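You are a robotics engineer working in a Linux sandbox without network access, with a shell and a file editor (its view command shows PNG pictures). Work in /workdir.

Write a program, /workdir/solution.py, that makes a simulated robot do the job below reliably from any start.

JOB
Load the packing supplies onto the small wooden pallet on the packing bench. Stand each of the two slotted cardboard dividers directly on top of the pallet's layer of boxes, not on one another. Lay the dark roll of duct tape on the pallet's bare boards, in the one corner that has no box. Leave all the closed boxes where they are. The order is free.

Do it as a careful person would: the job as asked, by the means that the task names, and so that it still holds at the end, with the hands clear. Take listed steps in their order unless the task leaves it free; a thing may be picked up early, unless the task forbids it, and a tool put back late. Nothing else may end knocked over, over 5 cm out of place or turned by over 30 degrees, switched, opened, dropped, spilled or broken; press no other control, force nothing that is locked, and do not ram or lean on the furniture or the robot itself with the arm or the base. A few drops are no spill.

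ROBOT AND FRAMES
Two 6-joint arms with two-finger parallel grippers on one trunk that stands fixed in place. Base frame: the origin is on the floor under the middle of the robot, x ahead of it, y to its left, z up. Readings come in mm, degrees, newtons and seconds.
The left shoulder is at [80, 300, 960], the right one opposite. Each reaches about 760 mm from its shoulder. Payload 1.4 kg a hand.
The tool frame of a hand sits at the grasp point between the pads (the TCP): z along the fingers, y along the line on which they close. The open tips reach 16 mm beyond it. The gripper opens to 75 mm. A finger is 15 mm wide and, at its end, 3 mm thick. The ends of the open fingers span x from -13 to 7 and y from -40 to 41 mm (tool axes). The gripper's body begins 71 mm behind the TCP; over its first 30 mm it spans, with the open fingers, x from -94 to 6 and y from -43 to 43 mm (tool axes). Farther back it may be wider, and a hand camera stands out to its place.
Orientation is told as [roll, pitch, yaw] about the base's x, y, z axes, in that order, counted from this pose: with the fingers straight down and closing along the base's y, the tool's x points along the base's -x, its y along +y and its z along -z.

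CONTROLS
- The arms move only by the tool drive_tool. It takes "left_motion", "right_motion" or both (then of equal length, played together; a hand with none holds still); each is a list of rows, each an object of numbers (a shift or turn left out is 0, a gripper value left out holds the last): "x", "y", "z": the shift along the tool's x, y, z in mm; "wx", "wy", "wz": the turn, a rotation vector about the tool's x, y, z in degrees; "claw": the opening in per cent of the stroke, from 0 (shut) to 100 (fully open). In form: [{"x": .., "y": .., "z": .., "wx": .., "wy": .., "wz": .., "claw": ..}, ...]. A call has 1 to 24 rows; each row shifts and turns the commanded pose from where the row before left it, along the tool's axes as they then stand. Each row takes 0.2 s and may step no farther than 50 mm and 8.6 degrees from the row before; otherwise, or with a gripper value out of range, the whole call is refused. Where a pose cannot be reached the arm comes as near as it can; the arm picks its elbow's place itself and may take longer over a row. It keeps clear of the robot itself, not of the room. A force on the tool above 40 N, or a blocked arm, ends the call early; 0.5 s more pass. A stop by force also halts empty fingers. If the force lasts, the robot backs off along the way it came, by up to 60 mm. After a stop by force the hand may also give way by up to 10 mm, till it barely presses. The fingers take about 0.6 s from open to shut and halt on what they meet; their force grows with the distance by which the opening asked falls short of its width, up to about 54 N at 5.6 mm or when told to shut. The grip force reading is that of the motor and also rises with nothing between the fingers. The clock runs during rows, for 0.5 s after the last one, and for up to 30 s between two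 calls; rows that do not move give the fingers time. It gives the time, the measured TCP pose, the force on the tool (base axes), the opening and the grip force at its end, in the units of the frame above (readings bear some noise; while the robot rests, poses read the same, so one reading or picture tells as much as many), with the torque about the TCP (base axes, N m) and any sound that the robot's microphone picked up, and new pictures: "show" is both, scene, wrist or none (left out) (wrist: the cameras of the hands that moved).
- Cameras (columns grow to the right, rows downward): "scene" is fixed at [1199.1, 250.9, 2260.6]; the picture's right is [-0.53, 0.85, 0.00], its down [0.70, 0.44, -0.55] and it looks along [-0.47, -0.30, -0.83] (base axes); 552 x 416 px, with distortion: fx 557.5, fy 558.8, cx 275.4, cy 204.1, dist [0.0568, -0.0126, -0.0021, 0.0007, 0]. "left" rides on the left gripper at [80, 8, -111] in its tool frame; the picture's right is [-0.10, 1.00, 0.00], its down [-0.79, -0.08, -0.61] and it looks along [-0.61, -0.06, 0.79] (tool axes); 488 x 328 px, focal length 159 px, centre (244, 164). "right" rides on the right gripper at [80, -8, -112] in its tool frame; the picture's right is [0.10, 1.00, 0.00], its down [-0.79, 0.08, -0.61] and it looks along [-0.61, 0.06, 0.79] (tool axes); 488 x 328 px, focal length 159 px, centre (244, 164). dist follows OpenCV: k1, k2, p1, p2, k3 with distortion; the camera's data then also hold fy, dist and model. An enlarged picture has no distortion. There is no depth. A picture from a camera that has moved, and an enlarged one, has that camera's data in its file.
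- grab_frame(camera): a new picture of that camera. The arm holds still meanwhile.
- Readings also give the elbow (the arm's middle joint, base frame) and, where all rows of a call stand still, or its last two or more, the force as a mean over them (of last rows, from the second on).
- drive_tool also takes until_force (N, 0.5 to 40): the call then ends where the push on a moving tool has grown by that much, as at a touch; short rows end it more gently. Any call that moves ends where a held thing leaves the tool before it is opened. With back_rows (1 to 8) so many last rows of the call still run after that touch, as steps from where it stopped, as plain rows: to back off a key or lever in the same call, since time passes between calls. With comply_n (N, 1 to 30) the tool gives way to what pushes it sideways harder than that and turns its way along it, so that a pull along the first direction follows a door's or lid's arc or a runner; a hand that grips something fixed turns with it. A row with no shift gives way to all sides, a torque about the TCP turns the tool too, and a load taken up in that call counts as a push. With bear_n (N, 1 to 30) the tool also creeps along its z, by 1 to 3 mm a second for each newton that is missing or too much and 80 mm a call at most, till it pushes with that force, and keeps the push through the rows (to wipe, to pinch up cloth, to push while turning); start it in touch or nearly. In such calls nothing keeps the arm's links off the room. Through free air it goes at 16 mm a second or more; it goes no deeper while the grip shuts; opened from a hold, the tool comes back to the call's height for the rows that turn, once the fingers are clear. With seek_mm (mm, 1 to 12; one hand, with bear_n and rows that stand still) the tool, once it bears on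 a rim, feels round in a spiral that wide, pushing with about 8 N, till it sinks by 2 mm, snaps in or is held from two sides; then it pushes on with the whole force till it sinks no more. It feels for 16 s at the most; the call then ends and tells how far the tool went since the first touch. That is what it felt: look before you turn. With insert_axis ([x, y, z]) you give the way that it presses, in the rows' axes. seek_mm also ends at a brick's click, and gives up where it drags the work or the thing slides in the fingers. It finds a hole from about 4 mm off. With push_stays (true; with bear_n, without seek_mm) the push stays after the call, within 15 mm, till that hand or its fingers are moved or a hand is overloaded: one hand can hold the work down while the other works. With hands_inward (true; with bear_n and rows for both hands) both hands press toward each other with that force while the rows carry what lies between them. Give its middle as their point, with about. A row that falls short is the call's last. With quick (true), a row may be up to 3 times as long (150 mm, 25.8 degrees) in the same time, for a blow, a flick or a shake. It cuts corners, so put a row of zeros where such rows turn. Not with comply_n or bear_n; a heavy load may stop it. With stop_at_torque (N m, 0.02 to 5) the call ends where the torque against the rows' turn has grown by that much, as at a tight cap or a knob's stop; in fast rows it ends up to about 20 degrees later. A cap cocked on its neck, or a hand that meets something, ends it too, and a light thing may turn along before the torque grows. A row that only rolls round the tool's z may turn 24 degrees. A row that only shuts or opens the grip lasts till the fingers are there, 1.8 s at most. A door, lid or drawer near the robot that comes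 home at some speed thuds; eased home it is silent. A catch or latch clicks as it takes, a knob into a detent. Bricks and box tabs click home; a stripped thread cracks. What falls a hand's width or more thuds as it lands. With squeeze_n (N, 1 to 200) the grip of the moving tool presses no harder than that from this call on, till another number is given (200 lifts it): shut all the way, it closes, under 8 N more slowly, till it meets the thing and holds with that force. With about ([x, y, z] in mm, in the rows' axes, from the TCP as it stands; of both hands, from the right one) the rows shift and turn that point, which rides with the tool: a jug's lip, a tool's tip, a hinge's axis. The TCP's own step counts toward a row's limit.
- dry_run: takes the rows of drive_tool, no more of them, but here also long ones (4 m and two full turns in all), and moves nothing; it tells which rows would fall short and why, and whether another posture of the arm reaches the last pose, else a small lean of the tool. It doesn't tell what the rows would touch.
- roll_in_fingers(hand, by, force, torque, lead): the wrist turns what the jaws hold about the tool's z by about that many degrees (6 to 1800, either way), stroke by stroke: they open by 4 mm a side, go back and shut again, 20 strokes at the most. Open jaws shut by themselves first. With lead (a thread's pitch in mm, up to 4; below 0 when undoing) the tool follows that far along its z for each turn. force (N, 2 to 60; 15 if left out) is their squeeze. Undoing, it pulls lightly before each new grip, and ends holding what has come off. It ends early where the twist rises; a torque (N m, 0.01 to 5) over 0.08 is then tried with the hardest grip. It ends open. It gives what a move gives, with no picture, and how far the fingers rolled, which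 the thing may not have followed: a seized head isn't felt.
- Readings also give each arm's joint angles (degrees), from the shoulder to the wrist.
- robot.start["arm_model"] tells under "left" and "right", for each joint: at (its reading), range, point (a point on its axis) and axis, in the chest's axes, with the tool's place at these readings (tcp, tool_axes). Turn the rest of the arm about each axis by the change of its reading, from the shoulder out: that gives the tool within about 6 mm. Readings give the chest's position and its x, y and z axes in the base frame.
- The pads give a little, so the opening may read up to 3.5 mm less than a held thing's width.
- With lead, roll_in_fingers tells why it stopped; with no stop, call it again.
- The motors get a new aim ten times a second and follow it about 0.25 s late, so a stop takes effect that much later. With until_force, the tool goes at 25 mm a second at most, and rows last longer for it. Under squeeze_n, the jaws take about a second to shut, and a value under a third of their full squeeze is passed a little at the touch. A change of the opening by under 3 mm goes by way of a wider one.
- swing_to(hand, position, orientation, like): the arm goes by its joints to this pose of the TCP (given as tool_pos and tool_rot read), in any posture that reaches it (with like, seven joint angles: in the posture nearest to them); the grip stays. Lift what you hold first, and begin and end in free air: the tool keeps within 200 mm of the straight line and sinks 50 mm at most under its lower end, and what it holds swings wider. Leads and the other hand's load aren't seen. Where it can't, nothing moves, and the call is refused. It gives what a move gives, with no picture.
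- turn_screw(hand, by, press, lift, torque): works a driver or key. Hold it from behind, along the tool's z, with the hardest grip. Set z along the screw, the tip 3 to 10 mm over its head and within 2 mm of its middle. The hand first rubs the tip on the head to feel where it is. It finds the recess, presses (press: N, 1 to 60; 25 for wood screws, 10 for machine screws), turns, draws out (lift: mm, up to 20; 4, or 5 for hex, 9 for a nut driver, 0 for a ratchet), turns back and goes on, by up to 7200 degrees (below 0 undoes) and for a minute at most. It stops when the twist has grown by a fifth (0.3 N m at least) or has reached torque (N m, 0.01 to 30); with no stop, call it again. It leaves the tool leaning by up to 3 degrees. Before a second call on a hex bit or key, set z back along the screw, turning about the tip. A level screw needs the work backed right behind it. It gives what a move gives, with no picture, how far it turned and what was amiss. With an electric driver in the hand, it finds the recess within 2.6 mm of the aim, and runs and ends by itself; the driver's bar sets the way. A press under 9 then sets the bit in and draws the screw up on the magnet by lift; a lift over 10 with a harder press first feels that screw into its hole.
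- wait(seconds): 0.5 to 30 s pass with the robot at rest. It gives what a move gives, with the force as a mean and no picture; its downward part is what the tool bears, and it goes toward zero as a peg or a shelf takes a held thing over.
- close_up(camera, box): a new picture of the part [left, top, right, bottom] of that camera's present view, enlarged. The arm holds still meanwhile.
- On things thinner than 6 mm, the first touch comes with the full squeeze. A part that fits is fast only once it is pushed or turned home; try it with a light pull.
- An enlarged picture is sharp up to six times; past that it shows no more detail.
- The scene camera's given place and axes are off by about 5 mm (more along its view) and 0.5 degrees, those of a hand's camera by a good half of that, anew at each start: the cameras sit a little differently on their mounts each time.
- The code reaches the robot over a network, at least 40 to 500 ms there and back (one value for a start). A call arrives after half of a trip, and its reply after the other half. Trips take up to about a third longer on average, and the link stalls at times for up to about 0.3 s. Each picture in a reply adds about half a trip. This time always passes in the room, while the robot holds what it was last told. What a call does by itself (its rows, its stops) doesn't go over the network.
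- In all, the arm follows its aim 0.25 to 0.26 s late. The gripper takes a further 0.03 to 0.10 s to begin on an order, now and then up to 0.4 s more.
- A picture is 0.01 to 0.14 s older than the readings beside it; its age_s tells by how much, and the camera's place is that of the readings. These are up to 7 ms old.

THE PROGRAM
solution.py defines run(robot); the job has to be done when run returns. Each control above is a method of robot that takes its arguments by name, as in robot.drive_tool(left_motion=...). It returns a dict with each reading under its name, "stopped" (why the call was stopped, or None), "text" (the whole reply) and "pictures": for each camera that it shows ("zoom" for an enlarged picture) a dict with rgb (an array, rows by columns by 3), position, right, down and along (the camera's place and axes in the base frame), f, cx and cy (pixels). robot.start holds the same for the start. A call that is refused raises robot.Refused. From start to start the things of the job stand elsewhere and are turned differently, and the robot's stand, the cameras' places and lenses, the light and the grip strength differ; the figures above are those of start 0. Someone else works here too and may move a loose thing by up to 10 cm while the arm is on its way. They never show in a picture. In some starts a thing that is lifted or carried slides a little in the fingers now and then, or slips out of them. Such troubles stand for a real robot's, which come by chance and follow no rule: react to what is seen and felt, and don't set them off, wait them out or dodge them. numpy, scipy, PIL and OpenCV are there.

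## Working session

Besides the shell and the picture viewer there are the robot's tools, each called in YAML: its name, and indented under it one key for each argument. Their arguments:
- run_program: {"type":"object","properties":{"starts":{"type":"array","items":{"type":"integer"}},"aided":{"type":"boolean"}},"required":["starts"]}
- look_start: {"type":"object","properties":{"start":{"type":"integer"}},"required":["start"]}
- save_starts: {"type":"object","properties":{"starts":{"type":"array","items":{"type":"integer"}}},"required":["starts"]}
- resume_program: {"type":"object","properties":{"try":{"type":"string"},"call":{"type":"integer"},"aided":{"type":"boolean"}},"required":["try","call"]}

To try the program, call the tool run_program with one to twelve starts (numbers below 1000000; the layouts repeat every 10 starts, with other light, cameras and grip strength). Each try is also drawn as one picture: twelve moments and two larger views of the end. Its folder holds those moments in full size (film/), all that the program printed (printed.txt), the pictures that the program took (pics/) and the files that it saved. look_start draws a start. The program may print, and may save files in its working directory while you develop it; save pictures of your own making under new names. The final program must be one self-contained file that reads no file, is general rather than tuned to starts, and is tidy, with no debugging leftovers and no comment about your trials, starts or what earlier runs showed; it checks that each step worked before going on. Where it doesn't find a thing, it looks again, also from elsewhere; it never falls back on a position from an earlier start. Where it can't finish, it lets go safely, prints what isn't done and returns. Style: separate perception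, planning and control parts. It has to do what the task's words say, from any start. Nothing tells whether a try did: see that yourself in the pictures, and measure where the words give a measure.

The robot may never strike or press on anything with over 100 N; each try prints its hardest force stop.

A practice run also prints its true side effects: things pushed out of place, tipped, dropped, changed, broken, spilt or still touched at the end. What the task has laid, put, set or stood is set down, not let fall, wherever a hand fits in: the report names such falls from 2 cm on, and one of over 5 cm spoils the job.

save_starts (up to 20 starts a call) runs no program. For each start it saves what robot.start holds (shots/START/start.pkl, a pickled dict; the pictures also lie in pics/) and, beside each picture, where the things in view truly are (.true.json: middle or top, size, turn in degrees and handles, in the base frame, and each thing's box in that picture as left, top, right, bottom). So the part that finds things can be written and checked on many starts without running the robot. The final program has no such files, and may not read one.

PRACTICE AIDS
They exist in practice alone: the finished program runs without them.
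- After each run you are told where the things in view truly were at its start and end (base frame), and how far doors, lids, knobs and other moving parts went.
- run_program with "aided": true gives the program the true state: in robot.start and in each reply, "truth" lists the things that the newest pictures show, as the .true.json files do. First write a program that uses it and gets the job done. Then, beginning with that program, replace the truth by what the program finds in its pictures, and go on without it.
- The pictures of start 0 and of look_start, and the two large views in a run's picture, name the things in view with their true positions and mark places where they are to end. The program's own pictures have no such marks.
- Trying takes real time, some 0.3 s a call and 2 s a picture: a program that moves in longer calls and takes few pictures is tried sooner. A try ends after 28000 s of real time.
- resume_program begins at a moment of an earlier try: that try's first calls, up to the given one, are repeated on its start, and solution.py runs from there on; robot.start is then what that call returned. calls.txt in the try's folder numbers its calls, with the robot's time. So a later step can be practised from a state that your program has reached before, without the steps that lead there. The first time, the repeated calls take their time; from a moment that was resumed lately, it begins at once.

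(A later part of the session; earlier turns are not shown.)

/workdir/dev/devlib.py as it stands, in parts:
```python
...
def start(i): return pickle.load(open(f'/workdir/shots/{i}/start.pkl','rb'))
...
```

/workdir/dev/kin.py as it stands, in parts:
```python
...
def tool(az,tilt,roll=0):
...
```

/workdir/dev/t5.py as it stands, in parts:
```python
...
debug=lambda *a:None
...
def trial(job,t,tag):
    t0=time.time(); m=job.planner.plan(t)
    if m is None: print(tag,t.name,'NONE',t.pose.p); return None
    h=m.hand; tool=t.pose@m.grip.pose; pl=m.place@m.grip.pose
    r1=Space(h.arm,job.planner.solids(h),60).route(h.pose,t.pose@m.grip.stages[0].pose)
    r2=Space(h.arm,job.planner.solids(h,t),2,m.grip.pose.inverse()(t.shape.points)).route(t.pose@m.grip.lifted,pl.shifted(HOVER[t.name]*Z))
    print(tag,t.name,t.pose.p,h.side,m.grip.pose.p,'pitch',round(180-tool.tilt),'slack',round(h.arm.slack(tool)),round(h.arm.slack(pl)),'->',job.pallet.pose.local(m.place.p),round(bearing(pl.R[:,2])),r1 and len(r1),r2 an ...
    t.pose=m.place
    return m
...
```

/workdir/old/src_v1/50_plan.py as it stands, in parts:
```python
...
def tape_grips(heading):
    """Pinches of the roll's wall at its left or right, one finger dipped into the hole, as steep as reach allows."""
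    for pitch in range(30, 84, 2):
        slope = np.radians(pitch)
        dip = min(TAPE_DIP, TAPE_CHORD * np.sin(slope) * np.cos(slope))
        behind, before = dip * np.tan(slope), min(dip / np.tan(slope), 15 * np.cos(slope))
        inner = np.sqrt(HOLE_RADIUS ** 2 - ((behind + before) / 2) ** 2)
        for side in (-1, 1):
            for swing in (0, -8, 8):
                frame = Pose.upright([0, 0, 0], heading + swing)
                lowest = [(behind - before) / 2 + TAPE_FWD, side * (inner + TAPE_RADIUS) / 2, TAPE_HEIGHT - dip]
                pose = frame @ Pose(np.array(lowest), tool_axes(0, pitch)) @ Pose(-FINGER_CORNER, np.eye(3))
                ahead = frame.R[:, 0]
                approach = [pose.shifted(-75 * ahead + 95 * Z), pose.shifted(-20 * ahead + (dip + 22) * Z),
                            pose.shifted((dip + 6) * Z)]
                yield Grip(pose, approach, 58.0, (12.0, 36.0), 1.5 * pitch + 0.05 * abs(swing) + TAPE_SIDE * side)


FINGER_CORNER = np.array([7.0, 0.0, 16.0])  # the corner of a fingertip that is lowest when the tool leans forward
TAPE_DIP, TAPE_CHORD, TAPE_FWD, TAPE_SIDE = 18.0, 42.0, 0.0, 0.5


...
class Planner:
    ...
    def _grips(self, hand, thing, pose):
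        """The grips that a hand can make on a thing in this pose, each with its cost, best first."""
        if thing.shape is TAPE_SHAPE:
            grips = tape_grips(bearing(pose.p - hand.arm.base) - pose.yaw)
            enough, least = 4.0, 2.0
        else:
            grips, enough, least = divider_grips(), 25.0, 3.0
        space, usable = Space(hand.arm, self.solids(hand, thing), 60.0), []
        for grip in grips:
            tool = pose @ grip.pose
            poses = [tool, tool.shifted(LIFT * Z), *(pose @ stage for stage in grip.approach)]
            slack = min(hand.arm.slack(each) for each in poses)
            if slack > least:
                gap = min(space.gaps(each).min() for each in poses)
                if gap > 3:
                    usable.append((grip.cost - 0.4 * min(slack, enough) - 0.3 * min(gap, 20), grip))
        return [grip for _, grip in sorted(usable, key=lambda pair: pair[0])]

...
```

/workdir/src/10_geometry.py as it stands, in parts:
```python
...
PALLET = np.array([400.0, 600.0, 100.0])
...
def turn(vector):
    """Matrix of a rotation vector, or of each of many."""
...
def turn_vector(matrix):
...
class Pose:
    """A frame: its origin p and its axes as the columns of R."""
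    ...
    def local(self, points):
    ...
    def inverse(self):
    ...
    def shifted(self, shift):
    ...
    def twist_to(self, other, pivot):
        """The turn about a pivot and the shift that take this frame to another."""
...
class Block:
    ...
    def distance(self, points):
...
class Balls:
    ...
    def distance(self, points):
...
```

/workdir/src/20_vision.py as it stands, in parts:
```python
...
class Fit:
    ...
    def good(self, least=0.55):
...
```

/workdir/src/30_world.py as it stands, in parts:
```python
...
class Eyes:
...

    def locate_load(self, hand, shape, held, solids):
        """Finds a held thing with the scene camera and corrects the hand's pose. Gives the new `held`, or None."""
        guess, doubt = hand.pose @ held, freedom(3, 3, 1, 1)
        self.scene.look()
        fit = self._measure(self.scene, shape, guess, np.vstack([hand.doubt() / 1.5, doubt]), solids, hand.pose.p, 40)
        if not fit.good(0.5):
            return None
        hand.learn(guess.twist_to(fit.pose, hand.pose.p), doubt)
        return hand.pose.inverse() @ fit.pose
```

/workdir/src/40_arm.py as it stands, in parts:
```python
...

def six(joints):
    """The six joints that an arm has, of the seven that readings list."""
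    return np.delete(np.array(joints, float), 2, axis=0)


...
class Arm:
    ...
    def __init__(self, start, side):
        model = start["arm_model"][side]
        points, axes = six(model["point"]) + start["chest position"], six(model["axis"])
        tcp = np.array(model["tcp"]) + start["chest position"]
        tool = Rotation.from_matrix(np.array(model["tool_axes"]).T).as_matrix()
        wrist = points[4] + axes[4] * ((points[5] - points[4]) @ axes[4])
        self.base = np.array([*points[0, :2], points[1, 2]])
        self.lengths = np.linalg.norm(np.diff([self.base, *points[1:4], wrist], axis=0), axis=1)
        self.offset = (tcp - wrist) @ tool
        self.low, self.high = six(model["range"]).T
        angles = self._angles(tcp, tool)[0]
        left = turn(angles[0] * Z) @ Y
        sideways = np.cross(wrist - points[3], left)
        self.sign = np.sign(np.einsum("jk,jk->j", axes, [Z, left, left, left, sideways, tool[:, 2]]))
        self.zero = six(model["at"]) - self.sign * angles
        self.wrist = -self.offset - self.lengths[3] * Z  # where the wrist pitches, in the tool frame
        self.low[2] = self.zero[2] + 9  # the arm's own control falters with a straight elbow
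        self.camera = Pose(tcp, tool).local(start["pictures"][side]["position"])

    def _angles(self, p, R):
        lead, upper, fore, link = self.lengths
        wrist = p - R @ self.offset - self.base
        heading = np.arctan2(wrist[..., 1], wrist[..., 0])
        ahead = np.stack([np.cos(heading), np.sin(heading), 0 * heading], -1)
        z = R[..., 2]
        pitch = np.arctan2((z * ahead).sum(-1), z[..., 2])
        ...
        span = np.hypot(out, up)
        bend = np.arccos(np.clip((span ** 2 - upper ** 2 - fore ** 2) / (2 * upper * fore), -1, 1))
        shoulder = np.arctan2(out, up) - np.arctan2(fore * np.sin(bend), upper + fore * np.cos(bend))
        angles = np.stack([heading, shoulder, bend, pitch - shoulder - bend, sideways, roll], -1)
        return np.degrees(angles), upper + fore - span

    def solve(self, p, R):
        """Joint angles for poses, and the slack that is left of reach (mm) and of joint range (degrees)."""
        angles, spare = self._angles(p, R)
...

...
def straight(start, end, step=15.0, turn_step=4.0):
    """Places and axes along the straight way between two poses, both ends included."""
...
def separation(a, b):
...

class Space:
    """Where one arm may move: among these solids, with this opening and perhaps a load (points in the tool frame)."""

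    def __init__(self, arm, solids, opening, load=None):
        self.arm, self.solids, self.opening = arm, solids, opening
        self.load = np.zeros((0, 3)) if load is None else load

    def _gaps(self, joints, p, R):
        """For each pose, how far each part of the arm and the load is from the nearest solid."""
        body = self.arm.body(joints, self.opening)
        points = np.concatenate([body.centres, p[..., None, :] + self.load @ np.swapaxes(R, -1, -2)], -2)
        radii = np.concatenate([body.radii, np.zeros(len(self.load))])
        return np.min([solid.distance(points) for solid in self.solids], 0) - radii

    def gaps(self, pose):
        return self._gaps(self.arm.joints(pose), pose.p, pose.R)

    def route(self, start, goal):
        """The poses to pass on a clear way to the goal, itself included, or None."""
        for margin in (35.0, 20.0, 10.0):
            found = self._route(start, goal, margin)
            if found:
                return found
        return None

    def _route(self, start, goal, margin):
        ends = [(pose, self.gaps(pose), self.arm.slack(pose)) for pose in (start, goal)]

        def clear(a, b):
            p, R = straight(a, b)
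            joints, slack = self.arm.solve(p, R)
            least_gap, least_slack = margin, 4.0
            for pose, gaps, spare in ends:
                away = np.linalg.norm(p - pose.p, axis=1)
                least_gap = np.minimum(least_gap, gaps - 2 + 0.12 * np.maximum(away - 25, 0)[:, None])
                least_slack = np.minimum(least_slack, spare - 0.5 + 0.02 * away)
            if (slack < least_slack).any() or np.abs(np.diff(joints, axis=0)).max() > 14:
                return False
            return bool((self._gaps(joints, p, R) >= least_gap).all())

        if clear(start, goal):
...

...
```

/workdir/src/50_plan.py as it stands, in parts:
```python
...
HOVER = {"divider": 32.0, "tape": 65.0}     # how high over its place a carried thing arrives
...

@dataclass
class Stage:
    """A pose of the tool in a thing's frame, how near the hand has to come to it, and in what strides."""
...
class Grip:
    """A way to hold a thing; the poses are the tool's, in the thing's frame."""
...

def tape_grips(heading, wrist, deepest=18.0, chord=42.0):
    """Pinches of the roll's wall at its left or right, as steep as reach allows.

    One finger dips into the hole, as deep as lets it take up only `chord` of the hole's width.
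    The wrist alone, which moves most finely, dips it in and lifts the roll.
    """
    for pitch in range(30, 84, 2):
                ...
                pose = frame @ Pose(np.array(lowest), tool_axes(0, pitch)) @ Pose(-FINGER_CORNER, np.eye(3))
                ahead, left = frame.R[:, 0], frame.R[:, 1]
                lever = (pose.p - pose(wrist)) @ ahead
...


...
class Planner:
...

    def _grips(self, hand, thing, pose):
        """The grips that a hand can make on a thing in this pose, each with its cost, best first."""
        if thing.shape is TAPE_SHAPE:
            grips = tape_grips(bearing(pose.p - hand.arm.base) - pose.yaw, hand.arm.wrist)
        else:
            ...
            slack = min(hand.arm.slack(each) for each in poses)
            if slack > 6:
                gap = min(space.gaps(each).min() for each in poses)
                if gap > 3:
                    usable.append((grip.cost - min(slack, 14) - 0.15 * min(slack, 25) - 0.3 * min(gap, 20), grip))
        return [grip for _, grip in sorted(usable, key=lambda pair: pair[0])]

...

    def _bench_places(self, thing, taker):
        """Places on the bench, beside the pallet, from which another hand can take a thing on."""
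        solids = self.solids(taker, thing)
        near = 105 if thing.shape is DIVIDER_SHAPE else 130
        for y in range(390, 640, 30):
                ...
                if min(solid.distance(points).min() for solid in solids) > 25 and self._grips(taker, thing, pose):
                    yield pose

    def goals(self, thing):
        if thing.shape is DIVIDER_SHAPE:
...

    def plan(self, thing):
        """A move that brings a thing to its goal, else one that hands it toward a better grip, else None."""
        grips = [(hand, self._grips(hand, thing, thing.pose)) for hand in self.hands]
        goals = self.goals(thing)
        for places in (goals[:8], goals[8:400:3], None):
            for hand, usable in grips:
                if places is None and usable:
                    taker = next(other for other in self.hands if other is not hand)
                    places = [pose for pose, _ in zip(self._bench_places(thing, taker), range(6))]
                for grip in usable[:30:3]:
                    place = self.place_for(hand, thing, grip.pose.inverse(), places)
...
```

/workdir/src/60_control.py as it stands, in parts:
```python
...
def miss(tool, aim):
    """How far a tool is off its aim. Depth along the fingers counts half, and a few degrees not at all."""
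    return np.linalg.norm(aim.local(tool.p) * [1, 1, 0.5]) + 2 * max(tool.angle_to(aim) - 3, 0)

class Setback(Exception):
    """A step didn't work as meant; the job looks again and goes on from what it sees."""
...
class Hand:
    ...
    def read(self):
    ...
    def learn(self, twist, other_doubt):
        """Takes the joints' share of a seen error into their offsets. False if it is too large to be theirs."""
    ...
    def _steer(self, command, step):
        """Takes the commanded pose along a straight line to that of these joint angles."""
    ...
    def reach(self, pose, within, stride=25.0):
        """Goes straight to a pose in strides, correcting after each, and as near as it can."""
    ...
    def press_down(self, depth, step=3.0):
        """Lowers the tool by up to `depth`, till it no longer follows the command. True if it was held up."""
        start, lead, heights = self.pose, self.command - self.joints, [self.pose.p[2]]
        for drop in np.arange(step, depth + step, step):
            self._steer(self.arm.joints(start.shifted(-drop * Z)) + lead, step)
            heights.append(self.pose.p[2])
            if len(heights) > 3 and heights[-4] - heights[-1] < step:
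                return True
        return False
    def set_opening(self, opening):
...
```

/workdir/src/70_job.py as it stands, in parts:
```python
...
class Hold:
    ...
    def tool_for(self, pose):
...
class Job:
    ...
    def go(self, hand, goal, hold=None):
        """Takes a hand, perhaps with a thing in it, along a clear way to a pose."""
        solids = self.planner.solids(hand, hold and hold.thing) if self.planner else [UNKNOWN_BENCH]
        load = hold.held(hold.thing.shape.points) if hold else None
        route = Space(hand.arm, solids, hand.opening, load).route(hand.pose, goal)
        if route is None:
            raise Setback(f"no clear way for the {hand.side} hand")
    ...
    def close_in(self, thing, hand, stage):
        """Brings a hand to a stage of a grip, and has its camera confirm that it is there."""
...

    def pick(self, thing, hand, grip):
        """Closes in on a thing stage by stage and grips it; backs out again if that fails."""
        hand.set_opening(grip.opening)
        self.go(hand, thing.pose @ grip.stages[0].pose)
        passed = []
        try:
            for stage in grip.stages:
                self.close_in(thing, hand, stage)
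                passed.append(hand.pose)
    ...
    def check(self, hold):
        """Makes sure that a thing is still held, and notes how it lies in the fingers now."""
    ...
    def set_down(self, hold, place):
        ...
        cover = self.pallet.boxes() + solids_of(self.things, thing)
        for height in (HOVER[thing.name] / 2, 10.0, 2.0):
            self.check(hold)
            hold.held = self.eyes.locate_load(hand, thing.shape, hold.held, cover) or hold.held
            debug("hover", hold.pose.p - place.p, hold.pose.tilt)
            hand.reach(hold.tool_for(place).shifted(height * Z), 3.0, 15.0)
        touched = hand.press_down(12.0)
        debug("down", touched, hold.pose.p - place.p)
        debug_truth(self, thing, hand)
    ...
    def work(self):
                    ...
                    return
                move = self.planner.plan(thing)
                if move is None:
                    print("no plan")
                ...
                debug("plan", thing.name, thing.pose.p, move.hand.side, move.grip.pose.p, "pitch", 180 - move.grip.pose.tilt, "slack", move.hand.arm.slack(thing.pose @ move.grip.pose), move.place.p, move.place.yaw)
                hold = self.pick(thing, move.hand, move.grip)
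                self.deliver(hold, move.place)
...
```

View /workdir/runs/011_start1/film.png

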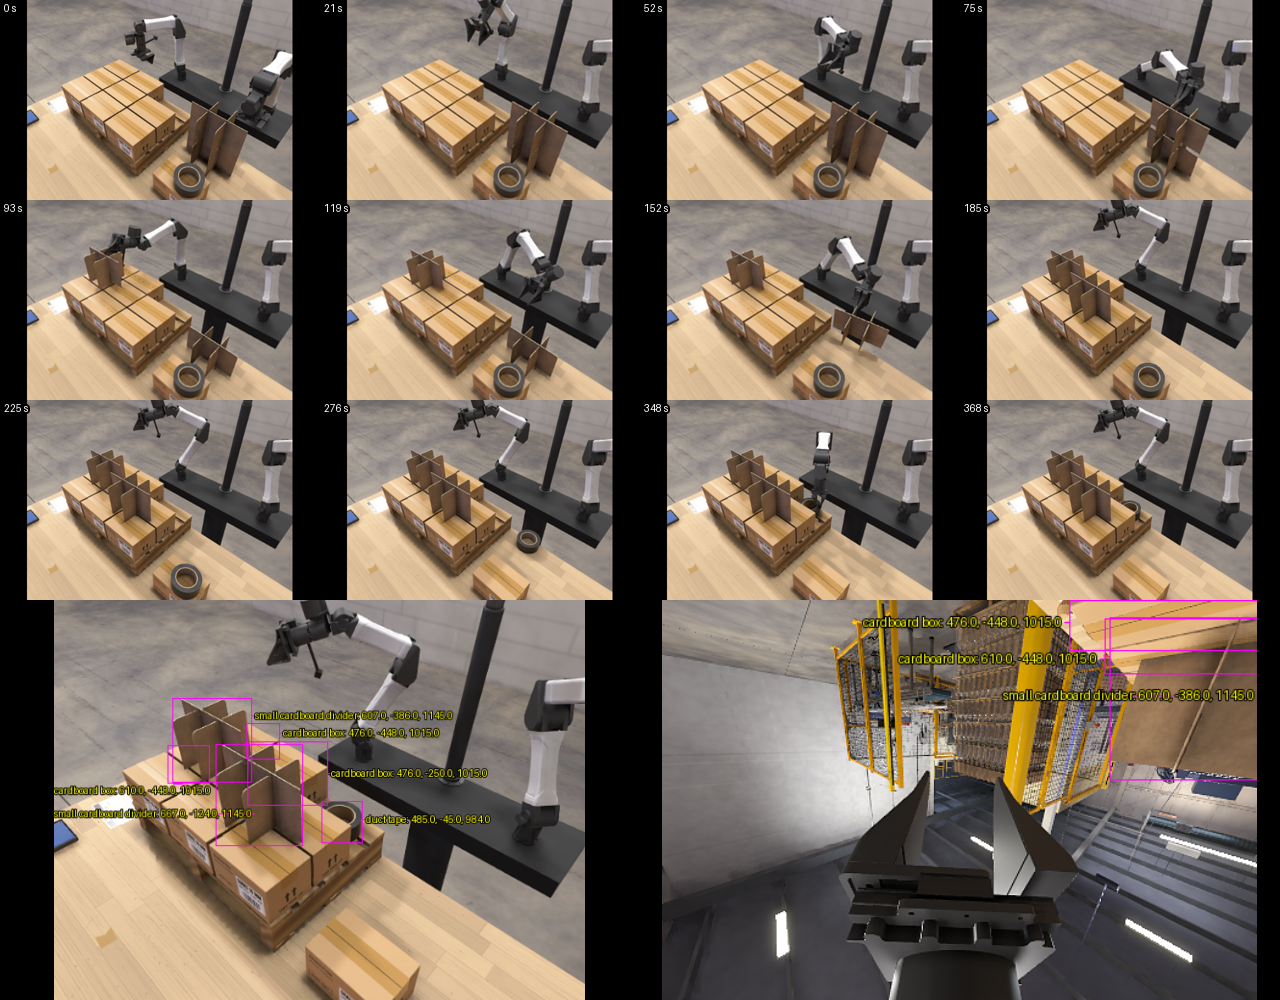

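```bash
cd /workdir && awk '/plan tape/{f++} f==1' runs/011_start13/debug.txt | sed -n '/grip 22/,$p' | cut -c1-150; grep -n "pallet" runs/011_start13/debug.txt; tail -32 runs/011_start13/moves.txt | sed -E 's/ +/ /g; s/F \[[^]]*\]//' | cut -c1-190 | head -26; ls runs/011_start13/fit04*
```

```text
224 grip 22.60 50.00
230 sight 38 tape <[761.2 249.8 985.3] yaw -1.2 tilt 7.1 s 0.83 n 31> moved [ 6.3 -2.3 -1. ] tcp in thing [ -8.9 -43.9  45. ]
230 held 22.60 7.15 [ -8.9 -43.9  45. ]
230 route left [ 394.   52. 1119.] [ 440.  -82. 1063.]
241 sight 39 tape <[ 471.5  -50.3 1016.2] yaw -35.0 tilt 0.2 s 0.77 n 31> moved [ 0.4 -0.2 -0.2] tcp in thing [ -8.8 -44.   45.4]
241 held 22.60 0.21 [ -8.8 -44.   45.4]
241 measure 40 tape <[ 468.4  -43.3 1013.7] yaw -34.0 tilt 0.4 s 0.88 n 38> moved [-3.1  7.  -2.5]
241 learn left [ 0.   0.3  1.  -2.4  6.5 -2.3] 1.20 [-0.2  0.4  0.5  0.9  1.4  0. ]
241 hover [-4.4  7.6 60.7] 0.39
247 sight 41 tape <[475.1 -52.2 986.3] yaw -35.8 tilt 0.2 s 0.70 n 31> moved [ 1.2 -1.4  0.7] tcp in thing [ -8.4 -43.9  45.1]
247 held 22.60 0.24 [ -8.4 -43.9  45.1]
247 measure 42 tape <[472.  -50.7 988.1] yaw -35.6 tilt 0.0 s 0.81 n 40> moved [-3.   1.5  1.8]
247 learn left [-0.1  0.2  0.2 -2.7  1.5  2. ] 0.59 [-0.3 -0.1  0.6  1.5  1.4 -0.3]
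247 hover [-0.7  0.2 35.1] 0.05
252 sight 43 tape <[472.4 -51.7 961.3] yaw -35.8 tilt 0.7 s 0.64 n 31> moved [ 0.1  0.3 -0.9] tcp in thing [ -8.  -44.2  45.6]
252 held 22.60 0.73 [ -8.  -44.2  45.6]
252 measure 44 tape <[468.2 -45.9 972.7] yaw -35.5 tilt 1.9 s 0.72 n 41> moved [-4.2  5.8 11.4]
252 learn left [ 1.3 -0.7  0.3 -4.6  4.6 10.3] 1.88 [-0.6 -1.4  0.2  3.5  2.3  0.6]
252 hover [-4.6  5.1 19.8] 1.86
266 down True [ 5.4 -3.8 13.9]
266 TRUE ([484.0, -61.0, 989.0], -52.0, 5)
274 route left [ 259.  537. 1240.]
280 measure 45 divider <[ 601.3 -392.3 1059.8] yaw -1.3 tilt 0.4 s 0.91 n 55> moved [-0. -0. -0.]
280 measure 46 divider <[ 663.  -116.6 1061.6] yaw 0.0 tilt 0.4 s 0.85 n 61> moved [-0.1 -0.  -0.2]
280 measure 47 tape <[485.7 -61.6 952.6] yaw -35.0 tilt 0.2 s 0.82 n 79> moved [  7.5  -6.9 -14.3]
280 survey divider True [ 601.3 -392.3 1059.8] -1; divider True [ 663.  -116.6 1061.6] 0; tape True [485.7 -61.6 952.6] -35;
3:7 pallet [ 616.8 -255.3 1063.7] -0.29 (-1, 1)
8:24 pallet [ 607.1 -251.  1068. ] -0.29 (-1, 1)
13:34 pallet [ 605.8 -249.6 1063. ] -0.29 (-1, 1)
218.3 left n2 true [ 732.9 208.8 1013.1] aim [ 731.5 208.8 1011.8] op 58.1  q [6.25, 50.91, 45.73, 16.19, 83.86, -2.07] lead [-0.09, 0.19, -0.6, 1.1, -0.4, 0.15] []
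219.9 left n4 true [ 726.1 209.7 1003.3] aim [ 726. 211.7 1002.9] op 58.1  q [6.11, 51.04, 45.52, 19.11, 83.29, -2.16] lead [-0.23, 0.02, -0.08, 0.23, -0.25, -0.08] []
221.0 left n2 true [ 728.5 210.2 1006. ] aim [ 729.6 212.1 1007.2] op 58.1  q [6.0, 51.02, 45.66, 18.09, 83.16, -2.13] lead [-0.23, 0.17, -0.42, 0.04, -0.21, 0.15] []
224.1 left n1 true [ 729.6 209.8 1007.8] aim [ 730.4 211.2 1007.2] op 22.6  q [5.98, 51.07, 45.2, 18.38, 83.3, -1.97] lead [-0.21, 0.11, 0.03, -0.24, -0.35, -0.02] []
225.4 left n3 true [ 730.6 209.9 1009.4] aim [ 737. 210. 1018.5] op 22.6  q [5.8, 51.02, 45.35, 17.78, 82.73, -1.6] lead [-0.17, 0.2, -0.43, -2.25, -0.37, 0.18] []
226.9 left n4 true [ 739. 206.1 1014.3] aim [ 746.7 208.1 1035.4] op 22.6  q [5.8, 51.69, 45.31, 14.3, 81.95, -0.84] lead [-0.26, -0.52, -0.25, -3.55, -0.2, -0.2] []
228.6 left n5 true [ 746.5 206.6 1020.4] aim [ 751.7 204.7 1059.9] op 22.6  q [6.17, 51.65, 46.47, 10.15, 83.9, -0.89] lead [0.22, -1.44, -1.52, -2.68, 0.26, -0.7] []
229.9 left n3 true [ 745.9 207.2 1029.5] aim [ 749.2 205.7 1074.8] op 22.6  q [6.15, 51.51, 44.81, 11.75, 84.0, -0.95] lead [0.26, -2.18, -1.04, -2.95, 0.44, -1.06] []
238.3 left n22 true [ 391.8 53.8 1129.7] aim [ 393.6 52.1 1147.4] op 22.6  q [36.65, -12.72, 103.79, 22.49, 90.71, 1.62] lead [0.42, -1.09, -0.19, -2.44, 0.93, -0.11] []
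241.0 left n10 true [ 439. -81. 1061.7] aim [ 445.8 -90.1 1084.8] op 22.6  q [44.35, 14.35, 90.01, 10.99, 88.04, 0.92] lead [0.37, -0.07, -1.35, -3.36, 0.36, -1.08] []
245.3 left n4 true [ 439.4 -79.7 1045.9] aim [ 446. -86.8 1062.2] op 22.6  q [44.48, 15.22, 92.27, 7.6, 87.65, 0.12] lead [0.19, 0.02, -0.74, -3.07, 0.31, -0.7] []
246.6 left n3 true [ 442.5 -83.1 1031.3] aim [ 449. -89.6 1047. ] op 22.6  q [44.4, 16.58, 93.83, 4.69, 87.3, 0.0] lead [0.13, -0.06, -0.58, -3.04, 0.18, -0.87] []
250.7 left n3 true [ 440.9 -82.3 1020. ] aim [ 447.5 -89.2 1036.1] op 22.6  q [44.41, 17.2, 95.87, 2.23, 87.39, 0.05] lead [0.28, -0.16, -0.33, -3.48, 0.66, -0.59] []
252.0 left n3 true [ 440.6 -83.2 1007.1] aim [ 447.7 -89.8 1022.7] op 22.6  q [44.5, 17.72, 98.41, -1.13, 87.39, 0.04] lead [0.28, -0.06, -0.5, -3.23, 0.92, -0.43] []
255.9 left n2 true [ 441.4 -81.4 1010.7] aim [ 447.8 -86.9 1022.5] op 22.6  q [44.25, 18.33, 99.86, -4.51, 87.17, 0.34] lead [0.04, 0.16, -0.45, -2.78, 0.31, -0.15] []
257.0 left n2 true [ 445.4 -85.9 1012.6] aim [ 449.3 -88.9 1011.7] op 22.6  q [44.22, 18.75, 100.69, -8.0, 87.06, 0.82] lead [-0.15, 0.79, -0.02, -1.76, -0.21, 0.26] []
258.1 left n2 true [ 444.6 -85.7 1012.3] aim [ 442.9 -84.9 1009.3] op 22.6  q [44.28, 18.76, 100.41, -7.33, 87.11, 0.85] lead [-0.11, 0.08, -0.15, 0.97, -0.42, 0.61] []
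259.6 left n4 true [ 444.5 -85.6 1011.4] aim [440.5 -82.1 988.8] op 22.2  q [44.17, 18.8, 100.5, -7.36, 86.79, 0.89] lead [-0.25, 1.38, 0.58, 1.64, -0.67, 0.94] []
260.7 left n2 true [ 443.4 -84.9 1011. ] aim [434.5 -79.1 988.8] op 22.2  q [44.21, 18.74, 100.19, -6.4, 86.82, 0.93] lead [0.13, 0.74, 0.49, 3.48, -0.01, 1.18] []
262.0 left n3 true [ 443.8 -85. 1010.2] aim [436.2 -77.2 973.7] op 22.2  q [44.14, 18.86, 100.22, -6.55, 86.64, 0.94] lead [-0.3, 1.9, 1.46, 2.44, -0.51, 1.47] []
263.3 left n3 true [ 444.3 -85. 1009.9] aim [433. -75. 962.5] op 22.2  q [44.11, 18.82, 100.66, -7.36, 86.71, 0.99] lead [-0.26, 2.47, 1.9, 3.29, -0.68, 1.7] []
264.2 left n1 true [ 444.5 -85.1 1010.3] aim [432.8 -74.9 959.5] op 22.2  q [44.1, 18.68, 101.18, -8.24, 86.71, 0.97] lead [-0.25, 2.77, 1.86, 3.51, -0.68, 1.72] []
265.1 left n1 true [ 445.2 -85.4 1010.5] aim [432.7 -74.7 956.5] op 22.2  q [44.11, 18.69, 101.43, -8.9, 86.82, 0.99] lead [-0.26, 2.93, 2.09, 3.53, -0.79, 1.7] []
266.0 left n1 true [ 445.8 -85.8 1010.7] aim [432.5 -74.6 953.6] op 22.2  q [44.17, 18.69, 101.82, -9.78, 87.07, 1.02] lead [-0.31, 3.12, 2.17, 3.76, -1.04, 1.67] []
267.4 left n1 true [ 443.8 -87. 1006.5] aim [432.5 -74.6 953.6] op 50.3  q [44.1, 18.8, 102.73, -10.9, 86.2, 1.6] lead [-0.25, 3.0, 1.25, 4.88, -0.17, 1.09] []
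268.7 left n3 true [ 445.4 -87.5 1007.8] aim [443.5 -82.9 976.9] op 50.3  q [43.84, 18.85, 103.01, -11.99, 85.7, 1.87] lead [-0.14, 2.25, 0.79, 1.21, 0.37, 0.51] []
runs/011_start13/fit040.jpg
runs/011_start13/fit041.jpg
runs/011_start13/fit042.jpg
runs/011_start13/fit043.jpg
runs/011_start13/fit044.jpg
runs/011_start13/fit045.jpg
runs/011_start13/fit046.jpg
runs/011_start13/fit047.jpg
```

```bash
cd /workdir && python3 - <<'E'
p='src/40_arm.py'; s=open(p).read()
s=s.replace('''        self.wrist = -self.offset - self.lengths[3] * Z  # where the wrist pitches, in the tool frame
        self.low[2] = self.zero[2] + 9  # the arm's own control falters with a straight elbow
''','')
s=s.replace('''        bend = np.arccos(np.clip((span ** 2 - upper ** 2 - fore ** 2) / (2 * upper * fore), -1, 1))
''','''        bend = np.arccos(np.clip((span ** 2 - upper ** 2 - fore ** 2) / (2 * upper * fore), -1, np.cos(LEAST_BEND)))
''')
s=s.replace('''        return np.degrees(angles), upper + fore - span
''','''        return np.degrees(angles), (upper + fore) * np.cos(LEAST_BEND / 2) - span
''')
s=s.replace('''def six(joints):''','''LEAST_BEND = np.radians(10)  # the arm's own control falters with a straighter elbow


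def six(joints):''')
s=s.replace('''        """Joint angles for poses, and the slack that is left of reach (mm) and of joint range (degrees)."""''',
'''        """Joint angles for poses, or for the nearest in reach, and the slack left of reach (mm) and range (degrees)."""''')
a=s.index('class Space:')
s=s[:a]+'''class Space:
    """Where one arm may move: among these solids, with this opening and perhaps a load (points in the tool frame).

    `hazard` tells for places of the load how bad it would be to lose it there.
    """

    def __init__(self, arm, solids, opening, load=None, hazard=None):
        self.arm, self.solids, self.opening, self.hazard = arm, solids, opening, hazard
        self.load = np.zeros((0, 3)) if load is None else load
        self.rng = np.random.default_rng(0)

    def _gaps(self, joints, p, R):
        """For each pose, how far each part of the arm and the load is from the nearest solid."""
        body = self.arm.body(joints, self.opening)
        points = np.concatenate([body.centres, p[..., None, :] + self.load @ np.swapaxes(R, -1, -2)], -2)
        radii = np.concatenate([body.radii, np.zeros(len(self.load))])
        return np.min([solid.distance(points) for solid in self.solids], 0) - radii

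    def gaps(self, pose):
        return self._gaps(self.arm.joints(pose), pose.p, pose.R)

    def route(self, start, goal):
        """The poses to pass on a clear way to the goal, itself included, or None."""
        for margin in (35.0, 20.0, 10.0):
            clear = self._test(start, goal, margin)
            way = self._connect(start, goal, clear)
            if way:
                return self._improve(way, clear)[1:]
        return None

    def _test(self, start, goal, margin):
        """A test for straight legs: in reach, and `margin` off all solids, or toward the ends as far as these are."""
        ends = [(pose, self.gaps(pose), self.arm.slack(pose)) for pose in (start, goal)]

        def clear(a, b):
            p, R = straight(a, b)
            joints, slack = self.arm.solve(p, R)
            least_gap, least_slack = margin, 4.0
            for pose, gaps, spare in ends:
                away = np.linalg.norm(p - pose.p, axis=1)
                least_gap = np.minimum(least_gap, gaps - 2 + 0.12 * np.maximum(away - 25, 0)[:, None])
                least_slack = np.minimum(least_slack, spare - 0.5 + 0.02 * away)
            if (slack < least_slack).any() or np.abs(np.diff(joints, axis=0)).max() > 14:
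                return False
            return bool((self._gaps(joints, p, R) >= least_gap).all())
        return clear

    def _cost(self, way):
        total = 0.0
        for a, b in zip(way, way[1:]):
            hazard = self.hazard(np.linspace(a(self.load.mean(0)), b(self.load.mean(0)), 8)).mean() if self.hazard else 0
            total += separation(a, b) * (1 + hazard)
        return total

    def _connect(self, start, goal, clear):
        """A way of up to three clear legs, or None."""
        if clear(start, goal):
            return [start, goal]
        spin = turn_vector(goal.R @ start.R.T)
        stops = [self._near(Pose(start.p + share * (goal.p - start.p) + [-40, 0, 40], turn(share * spin) @ start.R), 1.0)
                 for share in self.rng.uniform(0, 1, 600)]
        stops = sorted((stop for stop in stops if self.arm.slack(stop) > 4), key=lambda s: self._cost([start, s, goal]))
        firsts, lasts = [], []
        for stop in stops:
            from_start, to_goal = clear(start, stop), clear(stop, goal)
            if from_start and to_goal:
                return [start, stop, goal]
            firsts += [stop] * from_start
            lasts += [stop] * to_goal
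        ways = sorted(([start, a, b, goal] for a in firsts[:20] for b in lasts[:20]), key=self._cost)
        return next((way for way in ways[:200] if clear(way[1], way[2])), None)

    def _improve(self, way, clear):
        """Shifts the stops of a way at random, and keeps each shift that makes it better."""
        for k in list(range(1, len(way) - 1)) * 120:
            legs = [way[k - 1], self._near(way[k], 0.25), way[k + 1]]
            if self._cost(legs) < self._cost(way[k - 1:k + 2]) and clear(*legs[:2]) and clear(*legs[1:]):
                way[k] = legs[1]
        return way

    def _near(self, pose, scale):
        """A random pose near this one; a load stays as level as it is."""
        swing, lean = self.rng.normal(0, 12 * scale, 2)
        axes = turn(swing * Z) @ pose.R @ turn(lean * Y * (len(self.load) == 0))
        return Pose(pose.p + scale * self.rng.normal(0, [90, 70, 60]), axes)


'''
open(p,'w').write(s)

p='src/50_plan.py'; s=open(p).read()
s=s.replace('def tape_grips(heading, wrist, ','def tape_grips(heading, ')
s=s.replace('''    The wrist alone, which moves most finely, dips it in and lifts the roll.
''','')
a=s.index('                ahead, left = frame'); b=s.index('@dataclass\nclass Move')
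s=s[:a]+'''                ahead = frame.R[:, 0]
                stages = [Stage(pose.shifted(-75 * ahead + 95 * Z), 25, 30),
                          Stage(pose.shifted(-20 * ahead + (dip + 22) * Z), 6, 30),
                          Stage(pose.shifted((dip + 7) * Z), 3, 15), Stage(pose, 2.2, 9)]
                lifted = pose.shifted(-8 * ahead + 28 * Z)
                yield Grip(stages, lifted, 58.0, (12.0, 36.0), 0.5 * pitch + 0.05 * abs(swing) + 0.5 * side)


'''+s[b:]
s=s.replace(' - pose.yaw, hand.arm.wrist)',' - pose.yaw)')
s=s.replace('if slack > 6:\n                gap = min(space.gaps(each).min() for each in poses)\n                if gap > 3:\n                    usable','if slack > 2:\n                gap = min(space.gaps(each).min() for each in poses)\n                if gap > 3:\n                    usable')
s=s.replace('grip.cost - min(slack, 14) - 0.15 * min(slack, 25)','grip.cost - min(slack, 9) - 0.15 * min(slack, 25)')
s=s.replace('''    def _grips(self''','''    def hazard(self, points):
        """How bad it would be to lose a thing at these points: the worse the higher, and the nearer the bench's edge."""
        inside = self.pallet.pose.local(points)[:, 0] + PALLET[0] / 2
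        return (points[:, 2] - self.pallet.bench) / 100 + np.maximum(90 - inside, 0) / 15

    def _grips(self''')
s=s.replace('''    def plan(self, thing):
        """A move that brings a thing to its goal, else one that hands it toward a better grip, else None."""
        grips = [(hand, self._grips(hand, thing, thing.pose)) for hand in self.hands]
''','''    def plan(self, thing, hands):
        """A move of one of these hands that brings a thing to its goal, else toward the other hand, else None."""
        grips = [(hand, self._grips(hand, thing, thing.pose)) for hand in hands]
''')
s=s.replace('''        for places in (goals[:8], goals[8:400:3], None):
            for hand, usable in grips:
                if places is None and usable:
                    taker = next(other for other in self.hands if other is not hand)
                    places = [pose for pose, _ in zip(self._bench_places(thing, taker), range(6))]
''','''        for wanted in (goals[:8], goals[8:400:3], None):
            for hand, usable in grips:
                places = self._bench_places(thing, hand) if wanted is None and usable else wanted
''')
s=s.replace('''    def _bench_places(self, thing, taker):
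        """Places on the bench, beside the pallet, from which another hand can take a thing on."""
        solids = self.solids(taker, thing)
''','''    def _bench_places(self, thing, giver):
        """Places on the bench, beside the pallet, from which the other hand can take a thing on."""
        taker = next(hand for hand in self.hands if hand is not giver)
        solids, places = self.solids(taker, thing), []
''')
s=s.replace('''                    yield pose

    def goals''','''                    places.append(pose)
            if len(places) > 5:
                break
        return places

    def goals''')
open(p,'w').write(s)

p='src/60_control.py'; s=open(p).read()
s=s.replace('''    """How far a tool is off its aim. Depth along the fingers counts half, and a few degrees not at all."""
    return np.linalg.norm(aim.local(tool.p) * [1, 1, 0.5])''','''    """How far a tool is off its aim. Along and between the fingers it counts half, and a few degrees don't."""
    return np.linalg.norm(aim.local(tool.p) * [1, 0.5, 0.5])''')
s=s.replace('''        start, lead, heights = self.pose, self.command - self.joints, [self.pose.p[2]]
        for drop in np.arange(step, depth + step, step):
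            self._steer(self.arm.joints(start.shifted(-drop * Z)) + lead, step)
            heights.append(self.pose.p[2])
            if len(heights) > 3 and heights[-4] - heights[-1] < step:
''','''        start, lead, heights = self.pose, self.command - self.joints, [self.pose.p[2]]
        for drop in np.arange(step, depth + step, step):
            self._steer(self.arm.joints(start.shifted(-drop * Z)) + lead, step)
            heights.append(self.pose.p[2])
            if len(heights) > 4 and heights[-5] - heights[-1] < step:
''')
open(p,'w').write(s)

p='src/30_world.py'; s=open(p).read()
s=s.replace('''    def locate_load(self, hand, shape, held, solids):
        """Finds a held thing with the scene camera and corrects the hand's pose. Gives the new `held`, or None."""''',
'''    def locate_load(self, hand, shape, held, solids, trust):
        """Finds a held thing with the scene camera and corrects the hand's pose by this share of the error."""''')
s=s.replace('''        if not fit.good(0.5):
            return None
        hand.learn(guess.twist_to(fit.pose, hand.pose.p), doubt)
        return hand.pose.inverse() @ fit.pose
''','''        return fit.good(0.5) and hand.learn(trust * guess.twist_to(fit.pose, hand.pose.p), doubt / 2)
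''')
open(p,'w').write(s)

p='src/70_job.py'; s=open(p).read()
s=s.replace('''        load = hold.held(hold.thing.shape.points) if hold else None
        route = Space(hand.arm, solids, hand.opening, load).route(hand.pose, goal)
''','''        load = (hold.held(hold.thing.shape.points), self.planner.hazard) if hold else ()
        route = Space(hand.arm, solids, hand.opening, *load).route(hand.pose, goal)
''')
s=s.replace('''    def pick(self, thing, hand, grip):
        """Closes in on a thing stage by stage and grips it; backs out again if that fails."""
        hand.set_opening(grip.opening)
        self.go(hand, thing.pose @ grip.stages[0].pose)
        passed = []
        try:
            for stage in grip.stages:
''','''    def approach(self, thing):
        """Plans a move and looks at the thing from the hand that is to make it; then plans by that nearer view."""
        hands = self.hands
        for _ in range(2):
            move = self.planner.plan(thing, hands)
            if move is None:
                raise Setback(f"no hand can take the {thing.name} to its place")
            debug("plan", thing.name, thing.pose.p, move.hand.side, move.grip.pose.p, "pitch", 180 - move.grip.pose.tilt, "slack", move.hand.arm.slack(thing.pose @ move.grip.pose), move.place.p, move.place.yaw)
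            hands = [move.hand]
            move.hand.set_opening(move.grip.opening)
            self.go(move.hand, thing.pose @ move.grip.stages[0].pose)
            self.close_in(thing, move.hand, move.grip.stages[0])
        return move

    def pick(self, thing, hand, grip):
        """Closes in on a thing stage by stage and grips it; backs out again if that fails."""
        passed = [hand.pose]
        try:
            for stage in grip.stages[1:]:
''')
s=s.replace('''        for height in (HOVER[thing.name] / 2, 10.0, 2.0):
            self.check(hold)
            hold.held = self.eyes.locate_load(hand, thing.shape, hold.held, cover) or hold.held
            debug("hover", hold.pose.p - place.p, hold.pose.tilt)
            hand.reach(hold.tool_for(place).shifted(height * Z), 3.0, 15.0)
        touched = hand.press_down(12.0)
''','''        sightings = 0
        for height in (HOVER[thing.name], HOVER[thing.name] / 2 + 4, 8.0):
            self.check(hold)
            sightings += self.eyes.locate_load(hand, thing.shape, hold.held, cover, 1 / (sightings + 1))
            debug("hover", hold.pose.p - place.p, hold.pose.tilt)
            hand.reach(hold.tool_for(place).shifted(height * Z), 2.5, 15.0)
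        touched = hand.press_down(24.0)
''')
a=s.index('                move = self.planner.plan(thing)\n'); b=s.index('                hold = self.pick(')
s=s[:a]+'''                move = self.approach(thing)
'''+s[b:]
open(p,'w').write(s)
p='dev/t5.py'; s=open(p).read()
s=s.replace('plan(t)','plan(t,job.hands)').replace("m.grip.pose.inverse()(t.shape.points))","m.grip.pose.inverse()(t.shape.points),job.planner.hazard)").replace("r2 and len(r2)","r2 and [(r@m.grip.pose.inverse()).p.round().tolist() for r in r2[:-1]]")
open(p,'w').write(s)
E
sh dev/build.sh; python3 dev/t5.py 0 1 2 4 5 6
```

```text
0 divider [ 520.  180. 1010.] right [-40. -41. 118.] pitch 85 slack 29 61 -> [   0. -140.    0.] 0 1 [[496.0, 31.0, 1131.0]] 4.9
0 divider [520. 180. 860.] right [-40. -41. 118.] pitch 80 slack 30 57 -> [ 60. 140.   0.] 0 1 [[504.0, 80.0, 1103.0]] 12.7
0 tape [730. 151. 970.] left [-12.4 -43.   46.6] pitch 70 slack 25 78 -> [-134.  198. -110.] -51 1 [[459.0, 66.0, 1053.0]] 3.0
1 divider [ 520.  230. 1010.] right [-40. -41. 118.] pitch 95 slack 22 66 -> [   0. -140.    0.] 0 2 [[496.0, 81.0, 1131.0]] 5.0
1 divider [520. 230. 860.] right [-40. -41. 118.] pitch 80 slack 28 46 -> [ 60. 140.   0.] 0 1 [[502.0, 131.0, 1092.0]] 11.3
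1 tape [729. 265. 970.] left [ -5.5 -44.4  45.9] pitch 68 slack 34 71 -> [-134.  198. -110.] -46 1 [[460.0, 103.0, 1026.0]] 3.1
2 divider [ 520.  230. 1010.] right [-40. -41. 118.] pitch 95 slack 22 66 -> [   0. -140.    0.] 0 2 [[496.0, 81.0, 1131.0]] 3.7
2 divider [520. 230. 860.] right [-40. -41. 118.] pitch 80 slack 28 46 -> [ 60. 140.   0.] 0 1 [[502.0, 131.0, 1092.0]] 9.4
2 tape [743. 231. 970.] left [ -7.3 -44.1  46.6] pitch 70 slack 25 69 -> [-134.  198. -110.] -44 1 [[461.0, 118.0, 1021.0]] 2.6
4 divider [ 470.  180. 1010.] right [-40. -41. 118.] pitch 80 slack 26 58 -> [   0. -140.    0.] 0 2 [[446.0, 31.0, 1131.0]] 3.7
4 divider [470. 180. 860.] right [-40. -41. 118.] pitch 70 slack 32 50 -> [ 60. 140.   0.] 0 1 [[480.0, 69.0, 1082.0]] 14.2
4 tape [684. 214. 970.] left [-11.8 -43.8  44.4] pitch 58 slack 35 78 -> [-134.  198. -110.] -51 2 [[408.0, 63.0, 1024.0]] 2.8
5 divider [ 570.  180. 1010.] right [-40. -41. 118.] pitch 95 slack 33 63 -> [   0. -140.    0.] 0 1 [[546.0, 31.0, 1131.0]] 3.7
5 divider [570. 180. 860.] right [-52. -41. 118.] pitch 80 slack 34 30 -> [ 60. 140.   0.] 0 1 [[550.0, 96.0, 1099.0]] 8.0
5 tape [776. 200. 970.] left [ -7.3 -44.3  50.5] pitch 80 slack 18 63 -> [-134.  198. -110.] -46 1 [[508.0, 66.0, 1056.0]] 2.9
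6 divider [ 520.  230. 1010.] right [-40. -41. 118.] pitch 95 slack 22 66 -> [   0. -140.    0.] 0 2 [[496.0, 81.0, 1131.0]] 4.7
6 divider [520. 230. 860.] right [-40. -41. 118.] pitch 80 slack 28 46 -> [ 60. 140.   0.] 0 1 [[502.0, 131.0, 1092.0]] 10.6
6 tape [722. 276. 970.] left [ -5.2 -44.5  45.3] pitch 66 slack 35 73 -> [-134.  198. -110.] -45 1 [[455.0, 102.0, 1068.0]] 3.2
```

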